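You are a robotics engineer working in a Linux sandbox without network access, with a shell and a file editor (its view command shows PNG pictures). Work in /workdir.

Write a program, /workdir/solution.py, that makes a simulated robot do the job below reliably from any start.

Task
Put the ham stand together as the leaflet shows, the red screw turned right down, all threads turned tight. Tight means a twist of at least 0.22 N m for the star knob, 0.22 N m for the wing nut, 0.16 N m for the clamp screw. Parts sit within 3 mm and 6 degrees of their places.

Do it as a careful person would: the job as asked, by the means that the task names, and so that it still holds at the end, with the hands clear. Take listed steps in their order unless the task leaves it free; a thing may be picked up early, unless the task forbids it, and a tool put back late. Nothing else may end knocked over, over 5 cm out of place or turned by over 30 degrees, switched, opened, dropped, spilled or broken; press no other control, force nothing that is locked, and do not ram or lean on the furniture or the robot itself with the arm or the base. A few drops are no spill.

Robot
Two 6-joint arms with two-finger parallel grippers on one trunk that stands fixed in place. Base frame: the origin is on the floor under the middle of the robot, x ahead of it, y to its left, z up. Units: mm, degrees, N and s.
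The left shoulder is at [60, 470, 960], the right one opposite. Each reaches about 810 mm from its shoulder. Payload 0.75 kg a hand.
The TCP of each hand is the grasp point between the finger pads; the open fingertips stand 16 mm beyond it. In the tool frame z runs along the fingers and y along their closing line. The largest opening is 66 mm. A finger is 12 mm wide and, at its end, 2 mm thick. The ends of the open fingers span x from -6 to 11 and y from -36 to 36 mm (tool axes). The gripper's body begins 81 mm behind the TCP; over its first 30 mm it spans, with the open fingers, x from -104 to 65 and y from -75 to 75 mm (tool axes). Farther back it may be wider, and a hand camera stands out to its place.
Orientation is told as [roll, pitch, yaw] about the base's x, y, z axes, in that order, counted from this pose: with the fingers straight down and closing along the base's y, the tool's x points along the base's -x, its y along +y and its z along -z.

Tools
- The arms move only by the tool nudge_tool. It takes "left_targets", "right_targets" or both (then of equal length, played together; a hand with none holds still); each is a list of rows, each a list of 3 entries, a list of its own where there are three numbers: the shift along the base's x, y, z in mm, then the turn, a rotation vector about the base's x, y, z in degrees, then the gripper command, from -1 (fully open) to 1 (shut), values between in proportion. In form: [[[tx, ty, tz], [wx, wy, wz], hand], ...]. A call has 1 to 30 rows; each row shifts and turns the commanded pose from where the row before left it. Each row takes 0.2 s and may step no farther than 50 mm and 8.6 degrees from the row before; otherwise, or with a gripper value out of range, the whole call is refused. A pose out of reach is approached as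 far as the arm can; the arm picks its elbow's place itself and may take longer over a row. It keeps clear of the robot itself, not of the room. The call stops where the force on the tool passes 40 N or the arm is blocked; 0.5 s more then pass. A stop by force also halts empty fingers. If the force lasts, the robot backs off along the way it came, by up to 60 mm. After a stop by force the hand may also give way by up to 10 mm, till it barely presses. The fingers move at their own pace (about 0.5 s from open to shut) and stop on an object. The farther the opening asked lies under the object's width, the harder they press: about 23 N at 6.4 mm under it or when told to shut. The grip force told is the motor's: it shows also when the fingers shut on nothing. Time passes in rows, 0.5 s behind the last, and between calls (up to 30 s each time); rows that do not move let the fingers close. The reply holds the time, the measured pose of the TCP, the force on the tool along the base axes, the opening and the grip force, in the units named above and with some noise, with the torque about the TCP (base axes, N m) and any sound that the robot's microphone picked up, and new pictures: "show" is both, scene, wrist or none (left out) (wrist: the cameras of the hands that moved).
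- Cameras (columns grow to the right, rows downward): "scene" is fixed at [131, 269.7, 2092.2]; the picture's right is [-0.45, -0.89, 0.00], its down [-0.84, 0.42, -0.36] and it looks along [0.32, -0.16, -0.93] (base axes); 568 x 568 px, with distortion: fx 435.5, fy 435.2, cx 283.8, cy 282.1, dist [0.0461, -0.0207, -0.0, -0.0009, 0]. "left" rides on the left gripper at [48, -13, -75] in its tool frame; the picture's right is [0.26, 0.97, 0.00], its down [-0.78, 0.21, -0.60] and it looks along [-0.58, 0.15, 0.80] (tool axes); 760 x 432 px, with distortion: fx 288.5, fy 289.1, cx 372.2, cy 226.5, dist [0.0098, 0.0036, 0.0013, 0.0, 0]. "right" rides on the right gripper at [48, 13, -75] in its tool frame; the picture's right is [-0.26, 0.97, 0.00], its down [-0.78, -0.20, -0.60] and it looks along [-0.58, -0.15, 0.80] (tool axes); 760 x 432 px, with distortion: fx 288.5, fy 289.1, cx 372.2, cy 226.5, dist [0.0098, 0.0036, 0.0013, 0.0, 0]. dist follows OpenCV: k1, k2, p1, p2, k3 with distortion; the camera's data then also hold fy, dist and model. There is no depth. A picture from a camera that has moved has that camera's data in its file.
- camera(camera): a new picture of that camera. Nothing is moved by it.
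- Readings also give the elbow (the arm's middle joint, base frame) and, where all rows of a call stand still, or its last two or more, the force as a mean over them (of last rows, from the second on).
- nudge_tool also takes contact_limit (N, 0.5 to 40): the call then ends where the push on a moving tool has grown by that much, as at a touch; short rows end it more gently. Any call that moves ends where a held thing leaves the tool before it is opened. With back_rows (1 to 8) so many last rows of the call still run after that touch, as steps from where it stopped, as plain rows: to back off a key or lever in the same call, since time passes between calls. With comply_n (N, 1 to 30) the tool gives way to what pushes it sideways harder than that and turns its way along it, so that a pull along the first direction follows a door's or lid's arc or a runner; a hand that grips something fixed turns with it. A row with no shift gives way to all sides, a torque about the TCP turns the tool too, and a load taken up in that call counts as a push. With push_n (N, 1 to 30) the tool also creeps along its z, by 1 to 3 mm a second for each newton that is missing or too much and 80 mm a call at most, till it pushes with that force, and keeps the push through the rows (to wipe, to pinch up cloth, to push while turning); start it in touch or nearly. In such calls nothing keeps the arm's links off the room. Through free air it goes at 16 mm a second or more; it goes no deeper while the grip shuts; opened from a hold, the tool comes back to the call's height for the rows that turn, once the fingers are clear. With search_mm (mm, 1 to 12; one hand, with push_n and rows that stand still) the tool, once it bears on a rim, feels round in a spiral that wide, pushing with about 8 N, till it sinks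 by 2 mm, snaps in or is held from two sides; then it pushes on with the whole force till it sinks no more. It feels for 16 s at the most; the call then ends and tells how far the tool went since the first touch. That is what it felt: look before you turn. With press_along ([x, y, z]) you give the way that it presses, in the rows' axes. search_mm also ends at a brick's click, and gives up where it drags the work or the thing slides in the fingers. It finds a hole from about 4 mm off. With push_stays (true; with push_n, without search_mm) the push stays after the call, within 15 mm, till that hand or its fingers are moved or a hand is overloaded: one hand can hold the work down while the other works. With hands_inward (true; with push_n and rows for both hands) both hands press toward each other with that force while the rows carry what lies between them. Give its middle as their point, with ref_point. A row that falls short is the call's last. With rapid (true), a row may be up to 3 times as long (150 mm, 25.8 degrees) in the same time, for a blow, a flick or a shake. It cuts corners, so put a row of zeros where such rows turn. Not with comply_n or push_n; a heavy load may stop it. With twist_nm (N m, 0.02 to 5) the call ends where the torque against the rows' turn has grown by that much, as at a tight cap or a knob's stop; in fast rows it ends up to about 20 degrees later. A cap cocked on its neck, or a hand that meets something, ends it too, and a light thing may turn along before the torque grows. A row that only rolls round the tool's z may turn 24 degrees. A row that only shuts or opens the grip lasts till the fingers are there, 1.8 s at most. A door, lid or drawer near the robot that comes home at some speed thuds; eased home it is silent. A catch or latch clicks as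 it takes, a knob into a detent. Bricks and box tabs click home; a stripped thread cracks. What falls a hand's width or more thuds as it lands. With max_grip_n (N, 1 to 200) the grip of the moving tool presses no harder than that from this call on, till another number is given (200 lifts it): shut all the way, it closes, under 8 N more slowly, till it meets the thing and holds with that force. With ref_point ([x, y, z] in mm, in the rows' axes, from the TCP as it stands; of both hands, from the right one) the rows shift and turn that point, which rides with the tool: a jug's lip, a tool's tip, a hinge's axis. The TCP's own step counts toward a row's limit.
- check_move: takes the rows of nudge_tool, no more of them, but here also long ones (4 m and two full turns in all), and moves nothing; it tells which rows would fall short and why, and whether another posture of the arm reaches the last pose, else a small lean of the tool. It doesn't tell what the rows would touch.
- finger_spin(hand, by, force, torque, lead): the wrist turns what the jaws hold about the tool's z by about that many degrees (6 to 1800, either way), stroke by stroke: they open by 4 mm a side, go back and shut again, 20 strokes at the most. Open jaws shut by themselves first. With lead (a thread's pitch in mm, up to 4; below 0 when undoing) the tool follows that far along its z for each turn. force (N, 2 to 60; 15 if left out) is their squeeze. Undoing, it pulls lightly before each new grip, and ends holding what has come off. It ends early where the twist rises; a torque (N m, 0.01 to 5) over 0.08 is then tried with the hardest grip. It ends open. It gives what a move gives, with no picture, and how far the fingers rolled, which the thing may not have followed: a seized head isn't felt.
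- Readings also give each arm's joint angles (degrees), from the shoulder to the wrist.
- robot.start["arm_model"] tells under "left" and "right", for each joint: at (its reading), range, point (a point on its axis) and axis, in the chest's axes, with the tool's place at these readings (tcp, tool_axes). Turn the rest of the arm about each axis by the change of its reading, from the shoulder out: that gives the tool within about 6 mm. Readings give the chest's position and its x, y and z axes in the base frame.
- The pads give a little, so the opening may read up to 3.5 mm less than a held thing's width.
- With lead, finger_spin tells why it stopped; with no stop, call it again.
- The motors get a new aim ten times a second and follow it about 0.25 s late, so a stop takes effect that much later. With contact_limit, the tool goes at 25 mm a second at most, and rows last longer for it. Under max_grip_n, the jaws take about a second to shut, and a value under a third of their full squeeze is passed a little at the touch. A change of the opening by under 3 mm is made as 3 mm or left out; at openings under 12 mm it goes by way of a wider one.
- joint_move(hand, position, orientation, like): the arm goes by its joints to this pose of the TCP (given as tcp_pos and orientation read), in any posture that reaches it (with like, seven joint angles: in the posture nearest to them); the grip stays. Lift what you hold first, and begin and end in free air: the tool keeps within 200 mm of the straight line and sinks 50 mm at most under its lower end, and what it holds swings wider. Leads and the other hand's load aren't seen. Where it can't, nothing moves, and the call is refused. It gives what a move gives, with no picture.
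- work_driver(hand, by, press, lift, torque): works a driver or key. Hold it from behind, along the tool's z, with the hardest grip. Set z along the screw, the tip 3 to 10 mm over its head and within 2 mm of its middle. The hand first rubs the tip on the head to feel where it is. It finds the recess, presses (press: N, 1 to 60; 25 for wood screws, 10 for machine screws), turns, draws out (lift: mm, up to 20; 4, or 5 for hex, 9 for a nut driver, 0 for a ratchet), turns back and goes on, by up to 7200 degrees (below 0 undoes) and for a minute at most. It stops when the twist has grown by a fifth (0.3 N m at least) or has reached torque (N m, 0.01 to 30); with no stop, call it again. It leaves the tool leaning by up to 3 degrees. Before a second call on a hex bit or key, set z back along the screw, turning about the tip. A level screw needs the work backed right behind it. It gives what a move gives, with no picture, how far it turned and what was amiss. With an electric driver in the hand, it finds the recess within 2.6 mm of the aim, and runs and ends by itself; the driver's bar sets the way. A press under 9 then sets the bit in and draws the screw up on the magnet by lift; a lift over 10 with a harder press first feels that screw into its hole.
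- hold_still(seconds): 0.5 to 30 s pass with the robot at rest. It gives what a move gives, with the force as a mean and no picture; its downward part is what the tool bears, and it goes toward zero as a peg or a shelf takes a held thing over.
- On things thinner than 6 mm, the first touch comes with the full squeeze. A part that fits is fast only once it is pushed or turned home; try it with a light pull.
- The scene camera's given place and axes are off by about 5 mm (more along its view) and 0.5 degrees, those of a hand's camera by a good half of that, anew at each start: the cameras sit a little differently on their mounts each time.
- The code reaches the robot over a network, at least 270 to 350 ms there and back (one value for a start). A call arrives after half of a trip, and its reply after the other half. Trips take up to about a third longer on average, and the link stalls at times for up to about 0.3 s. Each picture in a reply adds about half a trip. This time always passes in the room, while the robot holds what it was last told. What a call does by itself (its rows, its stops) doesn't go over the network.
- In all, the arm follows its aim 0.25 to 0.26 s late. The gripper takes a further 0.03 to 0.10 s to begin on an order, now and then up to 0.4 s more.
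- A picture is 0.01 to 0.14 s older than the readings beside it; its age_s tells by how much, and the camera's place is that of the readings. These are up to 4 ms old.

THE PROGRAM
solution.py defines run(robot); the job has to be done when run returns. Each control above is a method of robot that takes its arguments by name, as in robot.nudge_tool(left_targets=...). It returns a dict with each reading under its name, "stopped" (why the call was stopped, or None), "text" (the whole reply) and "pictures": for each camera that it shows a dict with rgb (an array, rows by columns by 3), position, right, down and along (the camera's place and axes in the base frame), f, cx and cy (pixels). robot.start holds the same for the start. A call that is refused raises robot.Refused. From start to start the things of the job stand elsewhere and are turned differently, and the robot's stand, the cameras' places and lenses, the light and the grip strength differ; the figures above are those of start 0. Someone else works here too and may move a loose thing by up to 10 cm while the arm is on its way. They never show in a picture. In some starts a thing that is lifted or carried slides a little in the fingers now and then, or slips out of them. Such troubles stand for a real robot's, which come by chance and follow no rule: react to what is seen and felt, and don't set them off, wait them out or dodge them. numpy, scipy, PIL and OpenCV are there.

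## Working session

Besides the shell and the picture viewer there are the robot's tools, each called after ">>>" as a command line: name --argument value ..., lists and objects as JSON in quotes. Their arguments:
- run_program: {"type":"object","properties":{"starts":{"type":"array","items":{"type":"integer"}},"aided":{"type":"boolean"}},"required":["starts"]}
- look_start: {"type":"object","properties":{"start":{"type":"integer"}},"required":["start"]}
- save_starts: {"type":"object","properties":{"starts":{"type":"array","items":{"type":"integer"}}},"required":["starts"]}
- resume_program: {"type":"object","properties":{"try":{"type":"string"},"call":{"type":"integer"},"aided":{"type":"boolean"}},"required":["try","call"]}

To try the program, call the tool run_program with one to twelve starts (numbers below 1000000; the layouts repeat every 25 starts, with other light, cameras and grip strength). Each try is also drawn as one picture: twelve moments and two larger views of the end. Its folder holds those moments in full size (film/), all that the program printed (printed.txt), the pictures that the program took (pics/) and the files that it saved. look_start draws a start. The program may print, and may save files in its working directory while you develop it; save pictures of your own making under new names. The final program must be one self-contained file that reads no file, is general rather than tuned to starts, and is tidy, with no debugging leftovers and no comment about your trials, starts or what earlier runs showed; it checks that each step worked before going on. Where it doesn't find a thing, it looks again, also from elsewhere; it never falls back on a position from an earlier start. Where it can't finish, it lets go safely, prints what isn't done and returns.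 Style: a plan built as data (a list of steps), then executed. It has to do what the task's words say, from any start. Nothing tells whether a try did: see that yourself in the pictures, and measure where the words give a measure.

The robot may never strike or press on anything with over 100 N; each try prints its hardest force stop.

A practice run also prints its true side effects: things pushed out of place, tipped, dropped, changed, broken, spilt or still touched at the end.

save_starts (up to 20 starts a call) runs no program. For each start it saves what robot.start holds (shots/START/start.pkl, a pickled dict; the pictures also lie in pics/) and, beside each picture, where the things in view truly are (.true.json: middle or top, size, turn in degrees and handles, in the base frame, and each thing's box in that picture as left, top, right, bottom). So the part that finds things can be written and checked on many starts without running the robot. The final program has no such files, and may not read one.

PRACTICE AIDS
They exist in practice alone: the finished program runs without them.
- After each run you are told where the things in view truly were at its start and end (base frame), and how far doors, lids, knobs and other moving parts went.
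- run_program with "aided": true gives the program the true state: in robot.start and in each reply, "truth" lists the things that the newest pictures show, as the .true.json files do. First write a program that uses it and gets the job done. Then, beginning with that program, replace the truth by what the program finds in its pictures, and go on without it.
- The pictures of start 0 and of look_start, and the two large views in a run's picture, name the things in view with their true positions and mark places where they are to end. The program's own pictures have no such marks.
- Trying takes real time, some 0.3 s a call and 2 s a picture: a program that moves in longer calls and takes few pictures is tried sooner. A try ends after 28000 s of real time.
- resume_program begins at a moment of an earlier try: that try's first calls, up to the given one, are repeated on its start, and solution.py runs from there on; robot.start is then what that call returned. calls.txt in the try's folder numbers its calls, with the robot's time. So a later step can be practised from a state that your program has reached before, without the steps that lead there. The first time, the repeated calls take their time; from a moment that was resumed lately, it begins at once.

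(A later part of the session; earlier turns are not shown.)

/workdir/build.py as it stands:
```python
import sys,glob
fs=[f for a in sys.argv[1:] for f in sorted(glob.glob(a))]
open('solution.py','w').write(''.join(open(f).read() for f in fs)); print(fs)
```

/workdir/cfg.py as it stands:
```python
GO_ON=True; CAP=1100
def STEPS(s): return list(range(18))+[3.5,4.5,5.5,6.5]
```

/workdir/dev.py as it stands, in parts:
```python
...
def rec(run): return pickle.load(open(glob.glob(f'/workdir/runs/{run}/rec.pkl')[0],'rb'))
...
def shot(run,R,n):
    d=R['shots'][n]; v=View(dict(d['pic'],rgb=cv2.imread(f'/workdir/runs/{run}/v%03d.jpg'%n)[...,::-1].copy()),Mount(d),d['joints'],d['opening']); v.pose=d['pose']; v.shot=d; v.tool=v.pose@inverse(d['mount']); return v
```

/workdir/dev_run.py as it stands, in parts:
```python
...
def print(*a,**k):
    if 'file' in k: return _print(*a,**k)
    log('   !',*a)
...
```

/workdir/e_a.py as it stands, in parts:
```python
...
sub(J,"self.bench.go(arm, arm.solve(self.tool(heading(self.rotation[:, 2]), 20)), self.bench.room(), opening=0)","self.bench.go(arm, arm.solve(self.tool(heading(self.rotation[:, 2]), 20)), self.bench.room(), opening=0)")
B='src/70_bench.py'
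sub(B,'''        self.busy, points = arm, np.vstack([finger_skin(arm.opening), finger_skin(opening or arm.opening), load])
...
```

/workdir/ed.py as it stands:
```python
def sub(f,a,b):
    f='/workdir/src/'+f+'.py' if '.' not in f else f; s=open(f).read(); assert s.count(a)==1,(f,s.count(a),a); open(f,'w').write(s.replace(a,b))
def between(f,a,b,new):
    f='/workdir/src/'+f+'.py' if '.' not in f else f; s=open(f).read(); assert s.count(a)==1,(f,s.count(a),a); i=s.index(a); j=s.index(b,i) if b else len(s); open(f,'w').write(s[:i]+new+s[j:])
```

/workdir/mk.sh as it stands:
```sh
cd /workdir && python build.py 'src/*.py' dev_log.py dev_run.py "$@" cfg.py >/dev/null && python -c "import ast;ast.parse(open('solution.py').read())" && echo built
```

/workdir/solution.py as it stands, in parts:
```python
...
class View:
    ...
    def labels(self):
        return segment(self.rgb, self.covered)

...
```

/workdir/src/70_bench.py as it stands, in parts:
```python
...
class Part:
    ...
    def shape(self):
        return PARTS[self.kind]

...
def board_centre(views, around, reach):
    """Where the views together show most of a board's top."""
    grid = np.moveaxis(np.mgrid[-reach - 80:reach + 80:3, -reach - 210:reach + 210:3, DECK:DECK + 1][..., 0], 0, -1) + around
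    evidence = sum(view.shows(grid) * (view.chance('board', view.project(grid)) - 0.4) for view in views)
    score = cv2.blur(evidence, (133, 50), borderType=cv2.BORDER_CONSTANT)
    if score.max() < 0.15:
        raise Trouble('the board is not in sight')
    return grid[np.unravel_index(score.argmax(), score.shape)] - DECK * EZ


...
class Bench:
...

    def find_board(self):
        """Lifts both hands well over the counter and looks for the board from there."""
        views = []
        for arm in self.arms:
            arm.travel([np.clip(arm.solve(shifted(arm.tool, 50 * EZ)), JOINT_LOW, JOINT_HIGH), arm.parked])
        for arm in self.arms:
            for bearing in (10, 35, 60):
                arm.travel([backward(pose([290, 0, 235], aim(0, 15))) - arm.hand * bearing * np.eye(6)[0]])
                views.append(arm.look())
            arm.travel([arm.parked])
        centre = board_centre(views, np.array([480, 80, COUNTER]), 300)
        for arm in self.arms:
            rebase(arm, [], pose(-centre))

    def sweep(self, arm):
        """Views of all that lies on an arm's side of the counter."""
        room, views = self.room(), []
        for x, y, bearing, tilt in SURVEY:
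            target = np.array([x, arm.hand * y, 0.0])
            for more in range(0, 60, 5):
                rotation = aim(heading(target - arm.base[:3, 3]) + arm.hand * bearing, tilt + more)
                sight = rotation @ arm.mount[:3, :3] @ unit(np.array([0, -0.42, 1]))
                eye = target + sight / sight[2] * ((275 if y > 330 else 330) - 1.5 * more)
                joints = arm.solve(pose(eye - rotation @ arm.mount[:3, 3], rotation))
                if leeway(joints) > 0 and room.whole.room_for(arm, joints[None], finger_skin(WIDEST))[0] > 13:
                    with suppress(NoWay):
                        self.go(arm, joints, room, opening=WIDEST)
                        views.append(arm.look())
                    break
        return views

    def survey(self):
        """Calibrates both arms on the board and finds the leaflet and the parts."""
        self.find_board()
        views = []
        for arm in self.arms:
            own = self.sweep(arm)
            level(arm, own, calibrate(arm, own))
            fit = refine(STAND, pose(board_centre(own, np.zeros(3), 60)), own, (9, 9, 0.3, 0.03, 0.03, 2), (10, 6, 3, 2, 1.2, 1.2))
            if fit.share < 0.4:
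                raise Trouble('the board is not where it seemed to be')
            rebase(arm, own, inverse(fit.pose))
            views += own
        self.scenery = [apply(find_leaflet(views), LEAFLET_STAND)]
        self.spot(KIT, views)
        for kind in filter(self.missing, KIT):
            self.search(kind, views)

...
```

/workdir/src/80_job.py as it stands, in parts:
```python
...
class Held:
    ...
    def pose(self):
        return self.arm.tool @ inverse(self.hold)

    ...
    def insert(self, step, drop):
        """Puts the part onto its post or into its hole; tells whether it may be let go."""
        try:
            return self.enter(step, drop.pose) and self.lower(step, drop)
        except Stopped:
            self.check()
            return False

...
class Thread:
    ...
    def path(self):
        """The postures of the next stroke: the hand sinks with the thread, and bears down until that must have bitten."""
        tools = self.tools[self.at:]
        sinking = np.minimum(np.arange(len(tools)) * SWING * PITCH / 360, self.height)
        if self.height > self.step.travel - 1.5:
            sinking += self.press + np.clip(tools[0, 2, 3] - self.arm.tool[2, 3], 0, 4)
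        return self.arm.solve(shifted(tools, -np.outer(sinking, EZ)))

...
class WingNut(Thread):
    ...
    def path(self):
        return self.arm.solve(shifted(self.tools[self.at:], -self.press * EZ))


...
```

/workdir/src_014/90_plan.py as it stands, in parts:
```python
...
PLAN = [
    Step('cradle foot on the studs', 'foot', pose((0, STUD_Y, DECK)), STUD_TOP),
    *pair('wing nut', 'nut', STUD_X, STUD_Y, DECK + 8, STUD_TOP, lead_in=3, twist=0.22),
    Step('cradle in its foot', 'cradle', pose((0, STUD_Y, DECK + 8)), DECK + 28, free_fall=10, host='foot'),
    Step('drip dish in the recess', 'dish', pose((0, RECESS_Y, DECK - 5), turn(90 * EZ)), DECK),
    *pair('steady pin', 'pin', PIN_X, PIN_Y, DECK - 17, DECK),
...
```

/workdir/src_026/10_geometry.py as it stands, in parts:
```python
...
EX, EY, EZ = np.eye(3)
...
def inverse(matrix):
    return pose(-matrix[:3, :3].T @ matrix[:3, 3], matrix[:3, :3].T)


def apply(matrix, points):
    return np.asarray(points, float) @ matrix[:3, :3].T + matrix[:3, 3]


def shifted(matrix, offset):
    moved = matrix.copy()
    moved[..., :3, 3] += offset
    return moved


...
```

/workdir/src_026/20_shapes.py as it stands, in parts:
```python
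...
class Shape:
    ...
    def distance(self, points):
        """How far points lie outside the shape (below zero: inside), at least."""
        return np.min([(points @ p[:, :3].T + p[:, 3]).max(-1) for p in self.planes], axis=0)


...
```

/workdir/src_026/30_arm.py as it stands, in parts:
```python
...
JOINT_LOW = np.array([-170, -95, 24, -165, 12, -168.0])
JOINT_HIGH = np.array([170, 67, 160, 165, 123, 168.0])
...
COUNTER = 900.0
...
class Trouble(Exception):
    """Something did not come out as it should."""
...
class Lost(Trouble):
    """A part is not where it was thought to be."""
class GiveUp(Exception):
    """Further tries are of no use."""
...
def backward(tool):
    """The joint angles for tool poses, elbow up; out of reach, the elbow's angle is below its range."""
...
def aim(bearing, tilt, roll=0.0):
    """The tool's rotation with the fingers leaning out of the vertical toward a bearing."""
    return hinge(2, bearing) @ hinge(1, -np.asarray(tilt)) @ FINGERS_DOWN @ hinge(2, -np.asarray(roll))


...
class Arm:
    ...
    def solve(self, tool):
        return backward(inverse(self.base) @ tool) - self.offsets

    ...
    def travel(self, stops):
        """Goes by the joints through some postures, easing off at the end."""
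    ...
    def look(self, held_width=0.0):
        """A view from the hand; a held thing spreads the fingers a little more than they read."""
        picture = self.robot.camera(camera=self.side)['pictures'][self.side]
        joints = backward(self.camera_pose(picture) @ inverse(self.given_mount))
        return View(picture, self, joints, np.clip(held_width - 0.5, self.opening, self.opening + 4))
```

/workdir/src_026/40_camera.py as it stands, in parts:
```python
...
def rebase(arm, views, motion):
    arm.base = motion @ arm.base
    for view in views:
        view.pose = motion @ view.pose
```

```bash
cd /workdir && cat > t.py <<'E'
from ed import *
B='src/70_bench.py'
between(B,'    def find_board(self):','    def sweep(self, arm):','''    def find_board(self):
        """Lifts both hands well over the counter and looks for the board from there, and from elsewhere if need be."""
        views = []
        for arm in self.arms:
            arm.travel([np.clip(arm.solve(shifted(arm.tool, 50 * EZ)), JOINT_LOW, JOINT_HIGH), arm.parked])
        for reach, tilt in ((290, 15), (240, 30), (330, 5)):
            for arm in self.arms:
                for bearing in (10, 35, 60):
                    arm.travel([backward(pose([reach, 0, 235], aim(0, tilt))) - arm.hand * bearing * np.eye(6)[0]])
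                    views.append(arm.look())
                arm.travel([arm.parked])
            with suppress(Lost):
                return board_centre(views, np.array([480, 80, COUNTER]), 300)
        raise GiveUp('the board is nowhere to be seen')

''')
sub(B,"raise Trouble('the board is not in sight')","raise Lost('the board is not in sight')")
sub(B,'''        self.find_board()
        views = []
        for arm in self.arms:
            own = self.sweep(arm)
''','''        centre, views = self.find_board(), []
        for arm in self.arms:
            rebase(arm, [], pose(-centre))
        for arm in self.arms:
            own = self.sweep(arm)
''')
E
cat ed.py; python t.py; grep -n "def sweep" -B3 -A2 src/70_bench.py; cat > q.py <<'E'
from dev import *
for i,s in enumerate(PLAN):
    for T in (s.seat,s.home,shifted(s.seat,2*EZ)):
        p=Part(s.kind,T)
        for o in PLAN[:i]:
            q=Part(o.kind,o.home); f=(q.shape.distance(apply(inverse(q.pose)@p.pose,p.shape.core))<0).mean()
            if f>0: print(s.name,o.name,round(f,2))
for r,t in ((290,15),(240,30),(330,5)): print(backward(pose([r,0,235],aim(0,t))).round())
E
OPENBLAS_NUM_THREADS=1 python q.py
```

```text
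def sub(f,a,b):
    f='/workdir/src/'+f+'.py' if '.' not in f else f; s=open(f).read(); assert s.count(a)==1,(f,s.count(a),a); open(f,'w').write(s.replace(a,b))
def between(f,a,b,new):
    f='/workdir/src/'+f+'.py' if '.' not in f else f; s=open(f).read(); assert s.count(a)==1,(f,s.count(a),a); i=s.index(a); j=s.index(b,i) if b else len(s); open(f,'w').write(s[:i]+new+s[j:])
114-                return board_centre(views, np.array([480, 80, COUNTER]), 300)
115-        raise GiveUp('the board is nowhere to be seen')
116-
117:    def sweep(self, arm):
118-        """Views of all that lies on an arm's side of the counter."""
119-        room, views = self.room(), []
cradle in its foot cradle foot on the studs 0.21
cradle in its foot cradle foot on the studs 0.21
cradle in its foot cradle foot on the studs 0.14
red clamp screw clamp bar 0.17
red clamp screw clamp bar 0.06
red clamp screw clamp bar 0.28
[  0. -18.  83.   0.  99.   0.]
[  0. -36. 101.   0.  86.   0.]
[  0.  -3.  67.   0. 111.   0.]
```

```bash
cd /workdir && printf 'GO_ON=False; CAP=1500\ndef STEPS(s): return list(range(18))+[3.5,4.5,5.5,6.5]\n' > cfg.py && python build.py 'src/*.py' >/dev/null && python -c "import solution" && wc solution.py && sh mk.sh && OPENBLAS_NUM_THREADS=1 timeout 200 python - <<'E'
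import os,sys
os.chdir('/workdir'); sys.path.insert(0,'/workdir')
from dev import *
R=rec('026_start215')
for no in (20,100,200,300):
    v=shot('026_start215',R,no); print(no,{k:int((a>128).sum()) for k,a in v.labels.items() if (a>128).sum()>30})
E
```

```text
  4056  17701 313633 solution.py
built
20 {'nothing': 65103, 'column': 106, 'yoke': 34, 'screw': 379, 'foot': 1703, 'nut': 309, 'cradle': 2307, 'pin': 240, 'board': 2776, 'post': 41, 'leaflet': 8402, 'hole': 160}
100 {'nothing': 47076, 'column': 291, 'screw': 79, 'foot': 6171, 'nut': 502, 'board': 11102, 'post': 703, 'leaflet': 14846, 'hole': 640}
200 {'nothing': 63475, 'column': 6795, 'yoke': 414, 'bar': 74, 'knob': 752, 'screw': 93, 'nut': 240, 'cradle': 39, 'board': 73, 'leaflet': 7271}
300 {'nothing': 72821, 'bar': 3534, 'knob': 3107, 'board': 2451, 'hole': 106}
```

>>> run_program --starts '[319,307,313,321]'

```text
start 319: the program ran to its end; ended at 5535 s after 2674 calls; force stops 0; side effects: none; picture: runs/027_start319/film.png
truly, at the start (base frame, mm): column foot ring middle [321.0, 451.0, 913.0], turned 50.0 degrees; turned column middle [310.0, 711.0, 948.0], turned -16.0 degrees; steady pin middle [443.0, -70.0, 946.0], turned -90.0 degrees; column foot ring middle [312.0, 593.0, 913.0], turned 68.0 degrees; turned column middle [524.0, 484.0, 940.0], turned 162.0 degrees; spacer sleeve middle [434.0, 563.0, 923.0], turned -7.0 degrees; steady pin middle [443.0, -125.0, 946.0], turned -90.0 degrees; notched yoke middle [515.0, 379.0, 913.0], turned 89.0 degrees; clamp bar middle [440.0, 727.0, 914.0], turned -21.0 degrees; cradle foot middle [371.0, -110.0, 929.0], turned -90.0 degrees; ham cradle middle [385.0, -304.0, 936.0], turned -107.0 degrees; drip dish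 middle [296.0, -329.0, 917.0], turned 103.0 degrees; star knob middle [479.0, 595.0, 921.0], turned -173.0 degrees; wing nut middle [251.0, 160.0, 907.0], turned -9.0 degrees; star knob middle [398.0, 524.0, 921.0], turned 91.0 degrees; wing nut middle [286.0, -170.0, 916.0], turned 73.0 degrees
truly, at the end (base frame, mm): column foot ring middle [323.0, 357.0, 938.0], turned -148.0 degrees; turned column middle [418.0, 357.0, 983.0], turned -52.0 degrees; spacer sleeve middle [332.0, 778.0, 915.0], turned 66.0 degrees; steady pin middle [426.0, 140.0, 947.0], turned -72.0 degrees; column foot ring middle [418.0, 357.0, 938.0], turned -12.0 degrees; turned column middle [323.0, 357.0, 983.0], turned 113.0 degrees; spacer sleeve middle [433.0, 565.0, 923.0], turned -7.0 degrees; steady pin middle [316.0, 140.0, 947.0], turned -51.0 degrees; notched yoke middle [515.0, 379.0, 913.0], turned 89.0 degrees; clamp bar middle [439.0, 729.0, 914.0], turned -21.0 degrees; cradle foot middle [372.0, 58.0, 947.0], turned 0.0 degrees; ham cradle middle [372.0, 58.0, 969.0], turned 0.0 degrees; drip dish middle [371.0, 236.0, 937.0], turned -90.0 degrees; star knob middle [478.0, 597.0, 921.0], turned -173.0 degrees; wing nut middle [415.0, 57.0, 951.0], turned 130.0 degrees; star knob middle [397.0, 526.0, 921.0], turned 90.0 degrees
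[531 1153]    ! near wing nut: the part is not where it was
[556 1227]    ! stopped in row 5 (right hand): the held thing left the tool; the commanded pose is now the measured one {} slide lift
[556 1227]    ! near wing nut: stopped in row 5 (right hand): the held thing left the tool; the commanded pose is now the measured one
[558 1228]    ! near wing nut: the part has slipped out of the fingers
[1935 3811]    ! board checked from afar (2.4 -1.5 -0.3|0 0 0)
[2055 4034]    ! yoke on the columns: the part is not where it was
[2079 4096]    ! yoke on the columns: the part is not where it was
[2143 4261]    ! yoke on the columns: the part is not where it was
[2200 4390]    ! yoke on the columns: the part is not where it was
[2308 4643]    ! yoke on the columns: the part is not where it was
[2382 4831]    ! yoke on the columns: the part is not where it was
[2411 4891]    ! yoke on the columns: the part is not where it was
[2531 5177]    ! yoke on the columns: the part is not where it was
[2587 5312]    ! yoke on the columns: the part is not where it was
[2614 5381]    ! yoke on the columns: the part is not where it was
[2673 5529] FAILED GiveUp('DEV time cap')  ['run', 'do', 'next_part', 'search', 'spot', 'looks_at', 'look_at', 'look', 'f']

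start 307: the program ran to its end; ended at 1826 s after 834 calls; force stops 0; side effects: ham rose2 on the floor; picture: runs/027_start307/film.png
truly, at the start (base frame, mm): column foot ring middle [508.0, 320.0, 913.0], turned -90.0 degrees; turned column middle [678.0, 287.0, 948.0], turned -167.0 degrees; spacer sleeve middle [530.0, 412.0, 923.0], turned 50.0 degrees; steady pin middle [643.0, -220.0, 946.0], turned -90.0 degrees; column foot ring middle [456.0, 411.0, 911.0], turned -170.0 degrees; turned column middle [707.0, 472.0, 940.0], turned -118.0 degrees; spacer sleeve middle [700.0, 414.0, 908.0], turned -83.0 degrees; steady pin middle [643.0, -275.0, 946.0], turned -90.0 degrees; notched yoke middle [576.0, 355.0, 922.0], turned -90.0 degrees; clamp bar middle [505.0, 617.0, 911.0], turned -14.0 degrees; cradle foot middle [571.0, -260.0, 929.0], turned -90.0 degrees; ham cradle middle [641.0, -434.0, 936.0], turned -90.0 degrees; drip dish middle [508.0, -453.0, 917.0], turned 38.0 degrees; star knob middle [508.0, 460.0, 921.0], turned -90.0 degrees; wing nut middle [510.0, -271.0, 916.0], turned 22.0 degrees; star knob middle [542.0, 518.0, 921.0], turned 139.0 degrees
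truly, at the end (base frame, mm): column foot ring middle [495.0, 325.0, 913.0], turned -92.0 degrees; turned column middle [664.0, 285.0, 948.0], turned -169.0 degrees; spacer sleeve middle [521.0, 416.0, 923.0], turned 48.0 degrees; steady pin middle [609.0, -220.0, 946.0], turned -92.0 degrees; turned column middle [707.0, 472.0, 940.0], turned -118.0 degrees; spacer sleeve middle [700.0, 414.0, 908.0], turned -83.0 degrees; steady pin middle [607.0, -275.0, 946.0], turned -92.0 degrees; notched yoke middle [564.0, 357.0, 922.0], turned -92.0 degrees; clamp bar middle [504.0, 621.0, 911.0], turned -13.0 degrees; cradle foot middle [545.0, -91.0, 947.0], turned 178.0 degrees; ham cradle middle [599.0, -434.0, 936.0], turned -92.0 degrees; drip dish middle [466.0, -448.0, 917.0], turned 36.0 degrees; star knob middle [500.0, 465.0, 921.0], turned -92.0 degrees; wing nut middle [588.0, -94.0, 951.0], turned -5.0 degrees; star knob middle [537.0, 521.0, 921.0], turned 137.0 degrees; wing nut middle [719.0, -379.0, 908.0], turned 92.0 degrees
[386 809]    ! None {'heard': 'thud, thud'} swing_back work
[390 813]    ! far wing nut: the stand has slid
[401 833]    ! board checked from afar (24.6 -1.8 0.1|-0 -0 2)
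[570 1262]    ! far wing nut: the stand has slid
[814 1783]    ! far wing nut: it does not come tight
[832 1817] FAILED GiveUp('DEV time cap')  ['run', 'do', 'tighten', 'work', 'look', 'f']

start 313: the program ran to its end; ended at 4928 s after 2309 calls; force stops 0; side effects: none; picture: runs/027_start313/film.png
truly, at the start (base frame, mm): column foot ring middle [449.0, 194.0, 913.0], turned 21.0 degrees; turned column middle [632.0, 206.0, 948.0], turned 34.0 degrees; spacer sleeve middle [504.0, 357.0, 923.0], turned -138.0 degrees; steady pin middle [593.0, -320.0, 946.0], turned -90.0 degrees; column foot ring middle [465.0, 487.0, 913.0], turned 116.0 degrees; turned column middle [670.0, 286.0, 940.0], turned -155.0 degrees; spacer sleeve middle [643.0, 130.0, 915.0], turned -34.0 degrees; steady pin middle [593.0, -375.0, 946.0], turned -90.0 degrees; notched yoke middle [526.0, 255.0, 922.0], turned -90.0 degrees; clamp bar middle [608.0, 496.0, 914.0], turned 150.0 degrees; cradle foot middle [521.0, -360.0, 929.0], turned -90.0 degrees; ham cradle middle [674.0, -595.0, 919.0], turned -128.0 degrees; drip dish middle [496.0, -572.0, 917.0], turned 28.0 degrees; star knob middle [414.0, 346.0, 921.0], turned 122.0 degrees; wing nut middle [635.0, -404.0, 910.0], turned -76.0 degrees; star knob middle [474.0, 297.0, 921.0], turned -77.0 degrees
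truly, at the end (base frame, mm): column foot ring middle [476.0, 107.0, 938.0], turned 66.0 degrees; turned column middle [476.0, 106.0, 983.0], turned 38.0 degrees; spacer sleeve middle [571.0, 106.0, 1066.0], turned -127.0 degrees; steady pin middle [468.0, -110.0, 947.0], turned -136.0 degrees; column foot ring middle [572.0, 106.0, 938.0], turned 19.0 degrees; turned column middle [572.0, 106.0, 983.0], turned 173.0 degrees; spacer sleeve middle [475.0, 106.0, 1066.0], turned -22.0 degrees; steady pin middle [579.0, -110.0, 947.0], turned -129.0 degrees; notched yoke middle [524.0, 106.0, 1037.0], turned 0.0 degrees; clamp bar middle [524.0, 106.0, 1087.0], turned 180.0 degrees; cradle foot middle [522.0, -193.0, 947.0], turned 179.0 degrees; ham cradle middle [522.0, -193.0, 969.0], turned -1.0 degrees; drip dish middle [523.0, -13.0, 937.0], turned 89.0 degrees; star knob middle [571.0, 106.0, 1106.0], turned 99.0 degrees; wing nut middle [479.0, -194.0, 951.0], turned 122.0 degrees; star knob middle [475.0, 106.0, 1106.0], turned -58.0 degrees
[534 1228]    ! near wing nut: there is no way to take hold of the part
[544 1265]    ! near wing nut: there is no way to take hold of the part
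[550 1284]    ! near wing nut: there is no way to take hold of the part
[558 1308]    ! near wing nut: there is no way to take hold of the part
[564 1323]    ! near wing nut: there is no way to take hold of the part
[572 1348]    ! near wing nut: there is no way to take hold of the part
[574 1360]    ! near wing nut: the part is not where it was
[595 1413]    ! near wing nut: there is no way to take hold of the part
[605 1449]    ! near wing nut: there is no way to take hold of the part
[619 1489]    ! near wing nut: the views of the part do not agree
[627 1511]    ! near wing nut: there is no way to take hold of the part
[887 2067]    ! cradle in its foot: the part is not where it was
[996 2276]    ! far steady pin: a screw beside it seems to have been moved
[1377 3009]    ! board checked from afar (-1.6 0.3 0.2|-0 -0 0)
[1431 3099]    ! board checked from afar (-0.0 0.0 -0.0|0 0 0)
[1442 3119]    ! board checked from afar (-0.0 0.0 -0.0|0 0 0)
[1555 3323]    ! board checked from afar (-0.0 0.0 -0.0|0 0 0)
[1686 3621]    ! board checked from afar (-1.5 -1.6 0.6|-0 -0 -0)
[1727 3692]    ! board checked from afar (-0.0 0.0 -0.0|0 0 0)
[1806 3924]    ! board checked from afar (-0.0 0.0 -0.0|0 0 0)
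[1816 3947]    ! board checked from afar (-0.0 0.0 -0.0|0 0 0)
[1826 3968]    ! board checked from afar (-0.0 0.0 -0.0|0 0 0)
[1851 4004]    ! near star knob: the part is stuck fast
[1862 4021]    ! board checked from afar (-0.0 0.0 -0.0|0 0 0)
[1914 4113]    ! near star knob: the part is stuck fast
[1925 4135]    ! board checked from afar (-0.0 0.0 -0.0|0 0 0)
[1945 4175]    ! board checked from afar (-0.0 0.0 -0.0|0 0 0)
[1976 4225]    ! board checked from afar (-0.0 0.0 -0.0|0 0 0)
[2060 4421]    ! board checked from afar (-0.0 0.0 -0.0|0 0 0)
[2264 4842]    ! board checked from afar (3.6 -0.5 -1.3|0 -0 0)
[2297 4902]    ! board checked from afar (-0.0 0.0 -0.0|0 0 0)
[2307 4921]    ! board checked from afar (-0.0 0.0 -0.0|0 0 0)

start 321: the program ran to its end; ended at 4722 s after 2331 calls; force stops 0; side effects: none; picture: runs/027_start321/film.png
truly, at the start (base frame, mm): column foot ring middle [423.0, 263.0, 913.0], turned -3.0 degrees; turned column middle [533.0, 578.0, 940.0], turned 49.0 degrees; spacer sleeve middle [655.0, 439.0, 915.0], turned 123.0 degrees; steady pin middle [593.0, -270.0, 946.0], turned -90.0 degrees; column foot ring middle [415.0, 355.0, 913.0], turned -156.0 degrees; turned column middle [571.0, 523.0, 948.0], turned -150.0 degrees; spacer sleeve middle [665.0, 533.0, 915.0], turned 20.0 degrees; steady pin middle [593.0, -325.0, 946.0], turned -90.0 degrees; notched yoke middle [526.0, 305.0, 922.0], turned -90.0 degrees; clamp bar middle [480.0, 408.0, 914.0], turned 12.0 degrees; cradle foot middle [497.0, -472.0, 922.0], turned 69.0 degrees; ham cradle middle [591.0, -484.0, 936.0], turned 90.0 degrees; drip dish middle [700.0, -462.0, 909.0], turned 82.0 degrees; star knob middle [655.0, 356.0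, 913.0], turned 38.0 degrees; wing nut middle [468.0, -293.0, 916.0], turned -70.0 degrees; star knob middle [423.0, 489.0, 921.0], turned 101.0 degrees
truly, at the end (base frame, mm): column foot ring middle [474.0, 154.0, 938.0], turned -5.0 degrees; turned column middle [475.0, 154.0, 983.0], turned -24.0 degrees; spacer sleeve middle [570.0, 155.0, 1066.0], turned 28.0 degrees; steady pin middle [577.0, -63.0, 947.0], turned -156.0 degrees; column foot ring middle [571.0, 155.0, 938.0], turned 95.0 degrees; turned column middle [570.0, 154.0, 983.0], turned 81.0 degrees; spacer sleeve middle [474.0, 154.0, 1066.0], turned -11.0 degrees; steady pin middle [467.0, -63.0, 947.0], turned -120.0 degrees; notched yoke middle [522.0, 154.0, 1037.0], turned 0.0 degrees; clamp bar middle [523.0, 154.0, 1087.0], turned -1.0 degrees; cradle foot middle [521.0, -145.0, 947.0], turned 0.0 degrees; ham cradle middle [521.0, -144.0, 969.0], turned 180.0 degrees; drip dish middle [521.0, 33.0, 937.0], turned 90.0 degrees; star knob middle [474.0, 154.0, 1106.0], turned -21.0 degrees; wing nut middle [566.0, -146.0, 951.0], turned 164.0 degrees; star knob middle [570.0, 154.0, 1106.0], turned -14.0 degrees
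[90 222]    ! board checked from afar (2.3 3.3 -0.1|0 -0 0)
[199 406]    ! cradle foot on the studs: a nut beside it seems to have been moved
[517 1080]    ! near wing nut: the part is not where it was
[718 1554]    ! board checked from afar (0.7 -2.4 -1.2|-0 0 0)
[729 1575]    ! board checked from afar (1.3 4.5 2.2|0 0 -0)
[924 1894]    ! board checked from afar (-2.1 -4.1 -1.0|-0 0 -0)
[991 2041]    ! board checked from afar (2.7 -2.9 0.7|0 -0 1)
[1175 2357]    ! board checked from afar (-0.0 0.0 -0.0|0 0 0)
[1275 2514]    ! board checked from afar (-0.0 0.0 -0.0|0 0 0)
[1287 2546]    ! board checked from afar (-3.9 2.5 -0.4|-0 -0 -0)
[1533 3022]    ! stopped in row 5 (left hand): the held thing left the tool; the commanded pose is now the measured one {} travel go
[1533 3022]    ! yoke on the columns: stopped in row 5 (left hand): the held thing left the tool; the commanded pose is now the measured one
[1535 3023]    ! yoke on the columns: the part has slipped out of the fingers
[1635 3210]    ! board checked from afar (-0.0 0.0 -0.0|0 0 0)
[1690 3300]    ! board checked from afar (-0.0 0.0 -0.0|0 0 0)
[1742 3391]    ! board checked from afar (-1.3 -0.2 -0.0|0 -0 0)
[1789 3483]    ! board checked from afar (0.0 0.0 -0.0|0 0 0)
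[1926 3794]    ! near star knob: the board is not in sight
[2104 4221]    ! board checked from afar (0.0 0.0 -0.0|0 0 0)
[2252 4552]    ! board checked from afar (0.0 0.0 -0.0|0 0 0)
[2276 4610]    ! board checked from afar (0.0 0.0 -0.0|0 0 0)
[2286 4627]    ! board checked from afar (0.0 0.0 -0.0|0 0 0)
[2298 4657]    ! board checked from afar (0.0 0.0 -0.0|0 0 0)
[2308 4677]    ! board checked from afar (0.0 0.0 -0.0|0 0 0)
[2319 4696]    ! board checked from afar (0.0 0.0 -0.0|0 0 0)
[2329 4714]    ! board checked from afar (0.0 0.0 -0.0|0 0 0)
```

```bash
cd /workdir; sed -n '/STEP 11/,$p' runs/027_start319/log.txt | cut -c1-190 | head -70
```

```text
[2049 4021] STEP 11 yoke on the columns
[2053 4028]   board [ 0.4 -0.1 -0.6]  yaw -0.01
[2055 4034]   locate v334 False moved 0.0 0.29/0.46 
[2055 4034]    ! yoke on the columns: the part is not where it was
[2059 4042]   board [ 0.5 -0.1 -0.1]  yaw 0.04
[2059 4042]   search yoke [142.48 178.54  12.37]
[2077 4091] spot 2 views; odd [('yoke', array([145., 178.,  13.]))] missing []
[2077 4091]   searched yoke 8 views; missing 0
[2079 4096]   locate v345 False moved 0.0 0.29/0.50 
[2079 4096]    ! yoke on the columns: the part is not where it was
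[2083 4104]   board [ 0.3 -0.  -0.1]  yaw 0.08
[2083 4104]   search yoke [144.77 177.68  12.73]
[2141 4254] spot 4 views; odd [('yoke', array([144., 177.,  12.]))] missing []
[2141 4254]   searched yoke 27 views; missing 0
[2143 4261]   locate v375 False moved 0.0 0.25/0.30 
[2143 4261]    ! yoke on the columns: the part is not where it was
[2147 4268]   board [ 0.3 -0.4 -0.2]  yaw -0.05
[2147 4268]   search yoke [144.45 177.24  12.36]
[2198 4385] spot 4 views; odd [('yoke', array([145., 177.,  13.]))] missing []
[2198 4385]   searched yoke 24 views; missing 0
[2200 4390]   locate v402 False moved 0.0 0.30/0.47 
[2200 4390]    ! yoke on the columns: the part is not where it was
[2204 4397]   board [ 0.3 -0.1 -0.2]  yaw 0.00
[2204 4397]   search yoke [144.73 176.84  12.64]
[2306 4635] spot 4 views; odd [('yoke', array([144., 177.,  12.]))] missing []
[2306 4635]   searched yoke 49 views; missing 0
[2308 4643]   locate v454 False moved 0.0 0.25/0.37 
[2308 4643]    ! yoke on the columns: the part is not where it was
[2312 4652]   board [-0.2  0.1  0.1]  yaw 0.04
[2312 4652]   search yoke [144.47 176.97  12.29]
[2380 4824] spot 4 views; odd [('yoke', array([144., 177.,  12.]))] missing []
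[2380 4824]   searched yoke 33 views; missing 0
[2382 4831]   locate v490 False moved 0.0 0.22/0.43 
[2382 4831]    ! yoke on the columns: the part is not where it was
[2386 4838]   board [ 0.5 -0.1 -0.2]  yaw 0.00
[2386 4838]   search yoke [144.1  176.62  12.27]
[2409 4886] spot 2 views; odd [('yoke', array([145., 177.,  13.]))] missing []
[2409 4886]   searched yoke 11 views; missing 0
[2411 4891]   locate v504 False moved 0.0 0.25/0.40 
[2411 4891]    ! yoke on the columns: the part is not where it was
[2415 4899]   board [ 0.1  0.4 -0.1]  yaw 0.01
[2415 4899]   search yoke [144.55 177.31  12.88]
[2529 5169] spot 4 views; odd [('yoke', array([145., 179.,  12.]))] missing []
[2529 5169]   searched yoke 55 views; missing 0
[2531 5177]   locate v562 False moved 0.0 0.27/0.45 
[2531 5177]    ! yoke on the columns: the part is not where it was
[2535 5184]   board [ 0.2 -0.1 -0.1]  yaw -0.04
[2535 5184]   search yoke [145.17 179.19  12.25]
[2585 5307] spot 4 views; odd [('yoke', array([144., 177.,  13.]))] missing []
[2585 5307]   searched yoke 24 views; missing 0
[2587 5312]   locate v589 False moved 0.0 0.39/0.17 
[2587 5312]    ! yoke on the columns: the part is not where it was
[2591 5321]   board [ 0.2 -0.  -0. ]  yaw 0.01
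[2591 5321]   search yoke [144.46 177.42  12.97]
[2608 5365] spot 2 views; odd [('yoke', array([145., 177.,  12.]))] missing []
[2608 5365]   searched yoke 8 views; missing 0
[2610 5370]   locate v600 True moved 1.8 0.37/0.60 
[2614 5381]   locate v601 False moved 0.0 0.40/0.50 
[2614 5381]    ! yoke on the columns: the part is not where it was
[2619 5391]   board [ 0.   0.1 -0.1]  yaw -0.10
[2619 5391]   search yoke [144.5  177.45  12.94]
[2673 5529] FAILED GiveUp('DEV time cap')  ['run', 'do', 'next_part', 'search', 'spot', 'looks_at', 'look_at', 'look', 'f']
```

```bash
cd /workdir && sed -n '/STEP 1 /,$p' runs/027_start307/log.txt | cut -c1-210 | head -90
```

```text
[135 292] STEP 1 far wing nut
[139 300]   board [-0.2  0.3  0. ]  yaw -0.06
[141 314]   locate v48 True moved 6.5 0.71/0.79 
[144 321]   locate v49 True moved 1.0 0.69/0.78 
[144 321]   pick right at [ -61. -321.   16.] cost 15.5 pinch 1 tilt 18 hold (2.5 14.5 5.0|-0 127 -127)
[153 332]   hold v50 open 9.7/10.0 shift(tool) [-0.4 -0.1 -0.2] [-0. -0.  0.] 0.79/0.83 
[155 337]   hold v51 open 9.7/10.0 shift(tool) [0.2 0.1 0.1] [ 0. -0. -0.] 0.50/0.71 
[155 337]   put down (-73.9 -270.6 13.2|29 17 58) fall 0.00 cost 14.3
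[157 342]   let go at (-73.6 -270.8 12.6|29 16 58) F [-0.6  1.2  3.3]
[163 352]   locate v52 True moved 2.9 0.83/0.79 
[166 359]   locate v53 True moved 1.6 0.75/0.77 
[166 359]   pick right at [ -77. -269.   18.] cost 4.3 pinch 0 tilt 38 hold (9.6 0.0 14.9|-0 -143 -0)
[175 371]   hold v54 open 14.9/16.0 shift(tool) [ 0.2 -0.5  0. ] [-0.  0.  0.] 0.75/0.75 
[178 385]   hold v55 open 14.9/16.0 shift(tool) [-0.3  0.2 -0.1] [ 0.  0. -0.] 0.63/0.82 
[178 385]   board [ 0.2 -0.1 -0.1]  yaw -0.00
[190 403]   enter True calls 12 tilt 38 off (-0.7 0.1 -3.6|-0 0 -0) F [2.8 1.8 2.1]
[192 404]   hold v56 open 14.9/16.0 shift(tool) [-0.  -0.2 -0. ] [-0. -0.  0.] 0.69/0.83 
[192 404]   lower True fall 0.00 z 69
[192 404]   let go at (44.9 -145.0 49.0|-0 -1 180) F [-2.1 -3.   1. ]
[200 422]   board [0.  0.2 0.2]  yaw -0.12
[200 422]   confirm v58 True 0.58/0.77 (-0.2 -0.0 -0.0|-1 1 -0) 
[201 424] CHECKPOINT next [1] cpu 58 mem 328
[201 424]   turning right tilt [52. 45. 38. 36.] slant [-3. 13. 15. 15.] elbow [32. 46. 52. 50.] span 112.50 h 7.5 to 1.0
[210 440]   rush 8 to 51 True open 17.00 M 0.05 F [-0.2 -2.5  0.6] [0.6 1.  1.7] [ 1.6 -1.6  1.6]  
[212 446]   thread v59 z 7.3->7.4 yaw -52->-33 0.69/0.72 
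[219 460]   rush 12 to 22 True open 17.00 M 0.16 F [-4.6 -4.4 -0.4] [0.  0.2 2.2] [ 0.  -0.4  1.6]  
[221 465]   thread v60 z 7.4->7.7 yaw -55->-34 0.57/0.72 
[225 475]   rush 13 to 14 True open 16.80 M 0.07 F [-4.5 -4.4  0.8] [1.8 2.2 2. ] [ 2.3 -1.1  1.3]  
[227 477]   thread v61 z 7.7->7.4 yaw -49->-41 0.47/0.69 
[232 486]   rush 13 to 14 True open 16.80 M 0.07 F [-3.5 -3.9  1.3] [2.6 0.3 2.2] [ 2.3 -1.3  1.1]  
[234 492]   thread v62 z 7.4->7.5 yaw -55->-31 0.62/0.73 
[238 502]   rush 12 to 22 True open 16.80 M 0.12 F [-5.2 -4.1  3.4] [1.4 1.6 1.6] [ 2.1 -1.1  1.1]  
[240 508]   thread v63 z 7.4->7.6 yaw -53->-32 0.64/0.70 
[244 519]   rush 12 to 22 True open 16.40 M 0.12 F [ 0.  -1.8  0.8] [2.5 0.7 1.8] [ 4.3 -2.   1.4]  
[246 524]   thread v64 z 7.5->7.6 yaw -53->-28 0.61/0.73 
[251 537]   rush 12 to 22 True open 16.80 M 0.10 F [-3.3 -3.3  1.2] [1.9 1.  1.9] [ 2.1 -1.2  1.2]  
[253 539]   thread v65 z 7.5->7.4 yaw -50->-26 0.55/0.70 
[262 553]   rush 11 to 29 True open 16.80 M 0.11 F [-4.1 -4.2  1.3] [0.7 0.3 1.3] [ 1.  -1.1  1.8]  
[264 559]   thread v66 z 7.3->7.4 yaw -55->-31 0.66/0.71 
[268 569]   rush 12 to 22 True open 16.80 M 0.10 F [-4.7 -4.8  1.6] [1.8 1.5 1.5] [ 2.4 -1.4  1.3]  
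[270 575]   thread v67 z 7.4->7.5 yaw -53->-30 0.64/0.69 
[274 586]   rush 12 to 22 True open 16.80 M 0.13 F [-5.5 -4.6  1.3] [2.4 0.8 1.4] [ 2.9 -1.6  1.2]  
[276 588]   thread v68 z 7.5->7.4 yaw -51->-34 0.61/0.71 
[284 600]   rush 12 to 21 True open 16.80 M 0.11 F [-1.5 -2.5 -0.2] [1.4 0.8 1.6] [ 1.5 -1.2  1.3]  
[286 606]   thread v69 z 7.3->7.6 yaw -55->-33 0.58/0.69 
[291 617]   rush 12 to 22 True open 16.80 M 0.08 F [-2.6 -3.1  1.3] [2.6 0.7 1.5] [ 3.3 -1.9  1.4]  
[293 623]   thread v70 z 7.5->7.8 yaw -55->-30 0.58/0.72 
[299 636]   rush 12 to 22 True open 16.80 M 0.09 F [-4.7 -4.2  1.5] [2.7 0.3 1.7] [ 2.5 -1.4  1.1]  
[301 642]   thread v71 z 7.7->7.8 yaw -52->-30 0.63/0.73 
[307 654]   rush 12 to 21 True open 16.80 M 0.08 F [-1.5 -1.6  0.8] [0.9 1.  1.5] [ 0.4 -0.7  1.5]  
[309 656]   thread v72 z 7.7->7.1 yaw -51->-27 0.58/0.68 
[315 667]   rush 12 to 22 True open 16.80 M 0.10 F [-4.5 -4.2  1.9] [2.4 0.6 1.7] [ 2.5 -1.5  1.4]  
[317 669]   thread v73 z 7.0->7.2 yaw -48->-34 0.54/0.71 
[324 681]   rush 12 to 22 True open 16.80 M 0.12 F [-3.7 -3.8  0.2] [1.6 1.4 1.8] [ 2.  -1.3  1.4]  
[326 687]   thread v74 z 7.1->7.5 yaw -56->-40 0.51/0.69 
[333 700]   rush 13 to 14 True open 17.00 M 0.04 F [-5.5 -3.5  2.1] [-0.3 -0.5  2.2] [-0.8 -0.4  1.5]  
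[335 706]   thread v75 z 7.5->7.4 yaw -54->-28 0.65/0.70 
[341 719]   rush 12 to 22 True open 16.80 M 0.09 F [-3.6 -3.3  2.8] [1.  1.5 1.9] [ 1.7 -1.2  1.3]  
[343 721]   thread v76 z 7.3->7.0 yaw -50->-39 0.59/0.73 
[349 731]   rush 13 to 14 True open 16.80 M 0.10 F [-6.9 -6.   0.2] [ 1.9 -1.2  2.4] [ 1.1 -0.9  1.4]  
[351 736]   thread v77 z 7.0->7.5 yaw -54->-33 0.67/0.75 
[358 750]   rush 12 to 22 True open 17.00 M 0.11 F [-7.1 -6.2  2.8] [-0.1  1.2  2.1] [ 0.2 -0.4  1.1]  
[360 755]   thread v78 z 7.4->7.6 yaw -56->-25 0.62/0.67 
[365 768]   rush 11 to 29 True open 16.80 M 0.09 F [-4.8 -3.2  1.5] [1.6 1.3 1.5] [ 2.1 -1.4  1.5]  
[367 773]   thread v79 z 7.5->7.6 yaw -55->-25 0.62/0.73 
[371 784]   rush 11 to 21 False open 16.00 M -0.08 F [1.4 1.4 1.3] [1.9 1.1 1.3] [ 3.  -1.4  1.4] stopped t hand): the torqu
[374 787]   lean 11 21 to 29 M -13 12 13 open 16.00 16.20 F [-1.8 -2.7  1.2] [ 2.6 -2.1  1.4]
[376 793]   thread v80 z 7.5->7.1 yaw -54->16 0.50/0.70 
[385 807]   blocked 6 [-4.9 -4.3  8.6]
[386 809]    ! None {'heard': 'thud, thud'} swing_back work
[390 813]    ! far wing nut: the stand has slid
[401 833]    ! board checked from afar (24.6 -1.8 0.1|-0 -0 2)
[401 833]   board [-0.3 -0.2 -0.1]  yaw 0.12
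[401 833]   confirm v86 True 0.68/0.84 (-0.2 0.2 0.2|1 1 -15) 
[402 835] CHECKPOINT next [1] cpu 68 mem 335
[402 835]   turning right tilt [39. 40. 38. 31. 34.] slant [-23.  -5.  10.   8.   7.] elbow [42. 47. 53. 55. 52.] span 142.50 h 7.7 to 1.0
[409 852]   rush 14 to 36 True open 16.20 M 0.16 F [9.  4.8 3.1] [2.1 0.5 1.2] [ 2.8 -2.   2.4]  
[412 860]   thread v87 z 7.5->7.6 yaw -52->-37 0.78/0.75 
[416 874]   rush 0 to 142 True open 16.20 M 0.11 F [5.1 2.7 4.2] [-0.5  0.   3.1] [ 2.4 -1.1  0.3]  
[418 878]   thread v88 z 7.1->7.7 yaw -179->-180 0.56/0.75 
[422 886]   rush 12 to 52 True open 16.40 M 0.08 F [8.5 5.5 3.8] [0.7 1.3 1.5] [ 2.1 -1.7  2.1]  
[425 894]   thread v89 z 7.5->7.3 yaw 129->143 0.74/0.77 
[428 906]   rush 0 to 142 True open 16.20 M 0.10 F [6.1 4.5 3.7] [1.5 0.4 3.5] [ 4.1 -1.6  0.1]  
[430 910]   thread v90 z 6.8->6.7 yaw 1->-1 0.61/0.78 
[436 921]   rush 12 to 52 True open 16.40 M 0.13 F [4.9 3.7 2.9] [0.6 0.6 1.2] [ 1.3 -1.4  2. ]  
[439 929]   thread v91 z 6.5->6.4 yaw -52->-35 0.76/0.77 
[444 944]   rush 0 to 142 True open 16.20 M 0.02 F [7.6 4.3 4.1] [0.6 1.  3.5] [ 3.6 -2.3  0.9]  
[446 948]   thread v92 z 5.9->5.8 yaw -177->178 0.61/0.79 
[452 958]   rush 12 to 52 True open 16.40 M 0.06 F [6.4 5.4 2.6] [0.1 2.  2. ] [ 2.4 -2.2  2.1]  
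[455 967]   thread v93 z 5.7->5.7 yaw 126->142 0.81/0.79 
```

```bash
cd /workdir && cat v2.py | head -30; rm -f view/*.png; OPENBLAS_NUM_THREADS=1 Z=1 M=n python v2.py 27.319:334,345,600,601 | tail -3; ls view
```

```text
from label import *
ims=[]; mode=os.environ.get('M','f')
for spec in sys.argv[1:]:
    r,ns=spec.split(':'); run=r if 'start' in r else '%03d_start%s'%(int(r.split('.')[0]),r.split('.')[1]); R=rec(run)
    for n in eval('[%s]'%ns):
        v=shot(run,R,n); d=v.shot; items=[(PARTS[f[0]],f[1]) for f in d['fits']][-1:]; kind=PLAN[d['step']].kind if d['step'] is not None else None
        c=apply(items[0][1],items[0][0].middle) if items else apply(v.tool,[0,0,10]); z=float(os.environ.get('Z',1.5)); sz=(380/z,300/z)
        for it in ([items] if mode=='f' else [[],items] if mode=='b' else [[]]): im=draw(v,it,c,sz,z,1.15); cv2.putText(im,'%s %d %s'%(r,n,d['tag'][:18]),(3,14),0,.5,(255,255,0)); ims.append(im)
        if mode=='n':
            L=cv2.resize(np.argmax([v.labels[l] for l in LABELS[:-1]],0).astype(np.uint8),(760,432),interpolation=0); L[v.covered>0]=128; v.rgb=show(v.rgb,L); ims.append(draw(v,items,c,sz,z,1))
sheet(ims,4)
a.png
```

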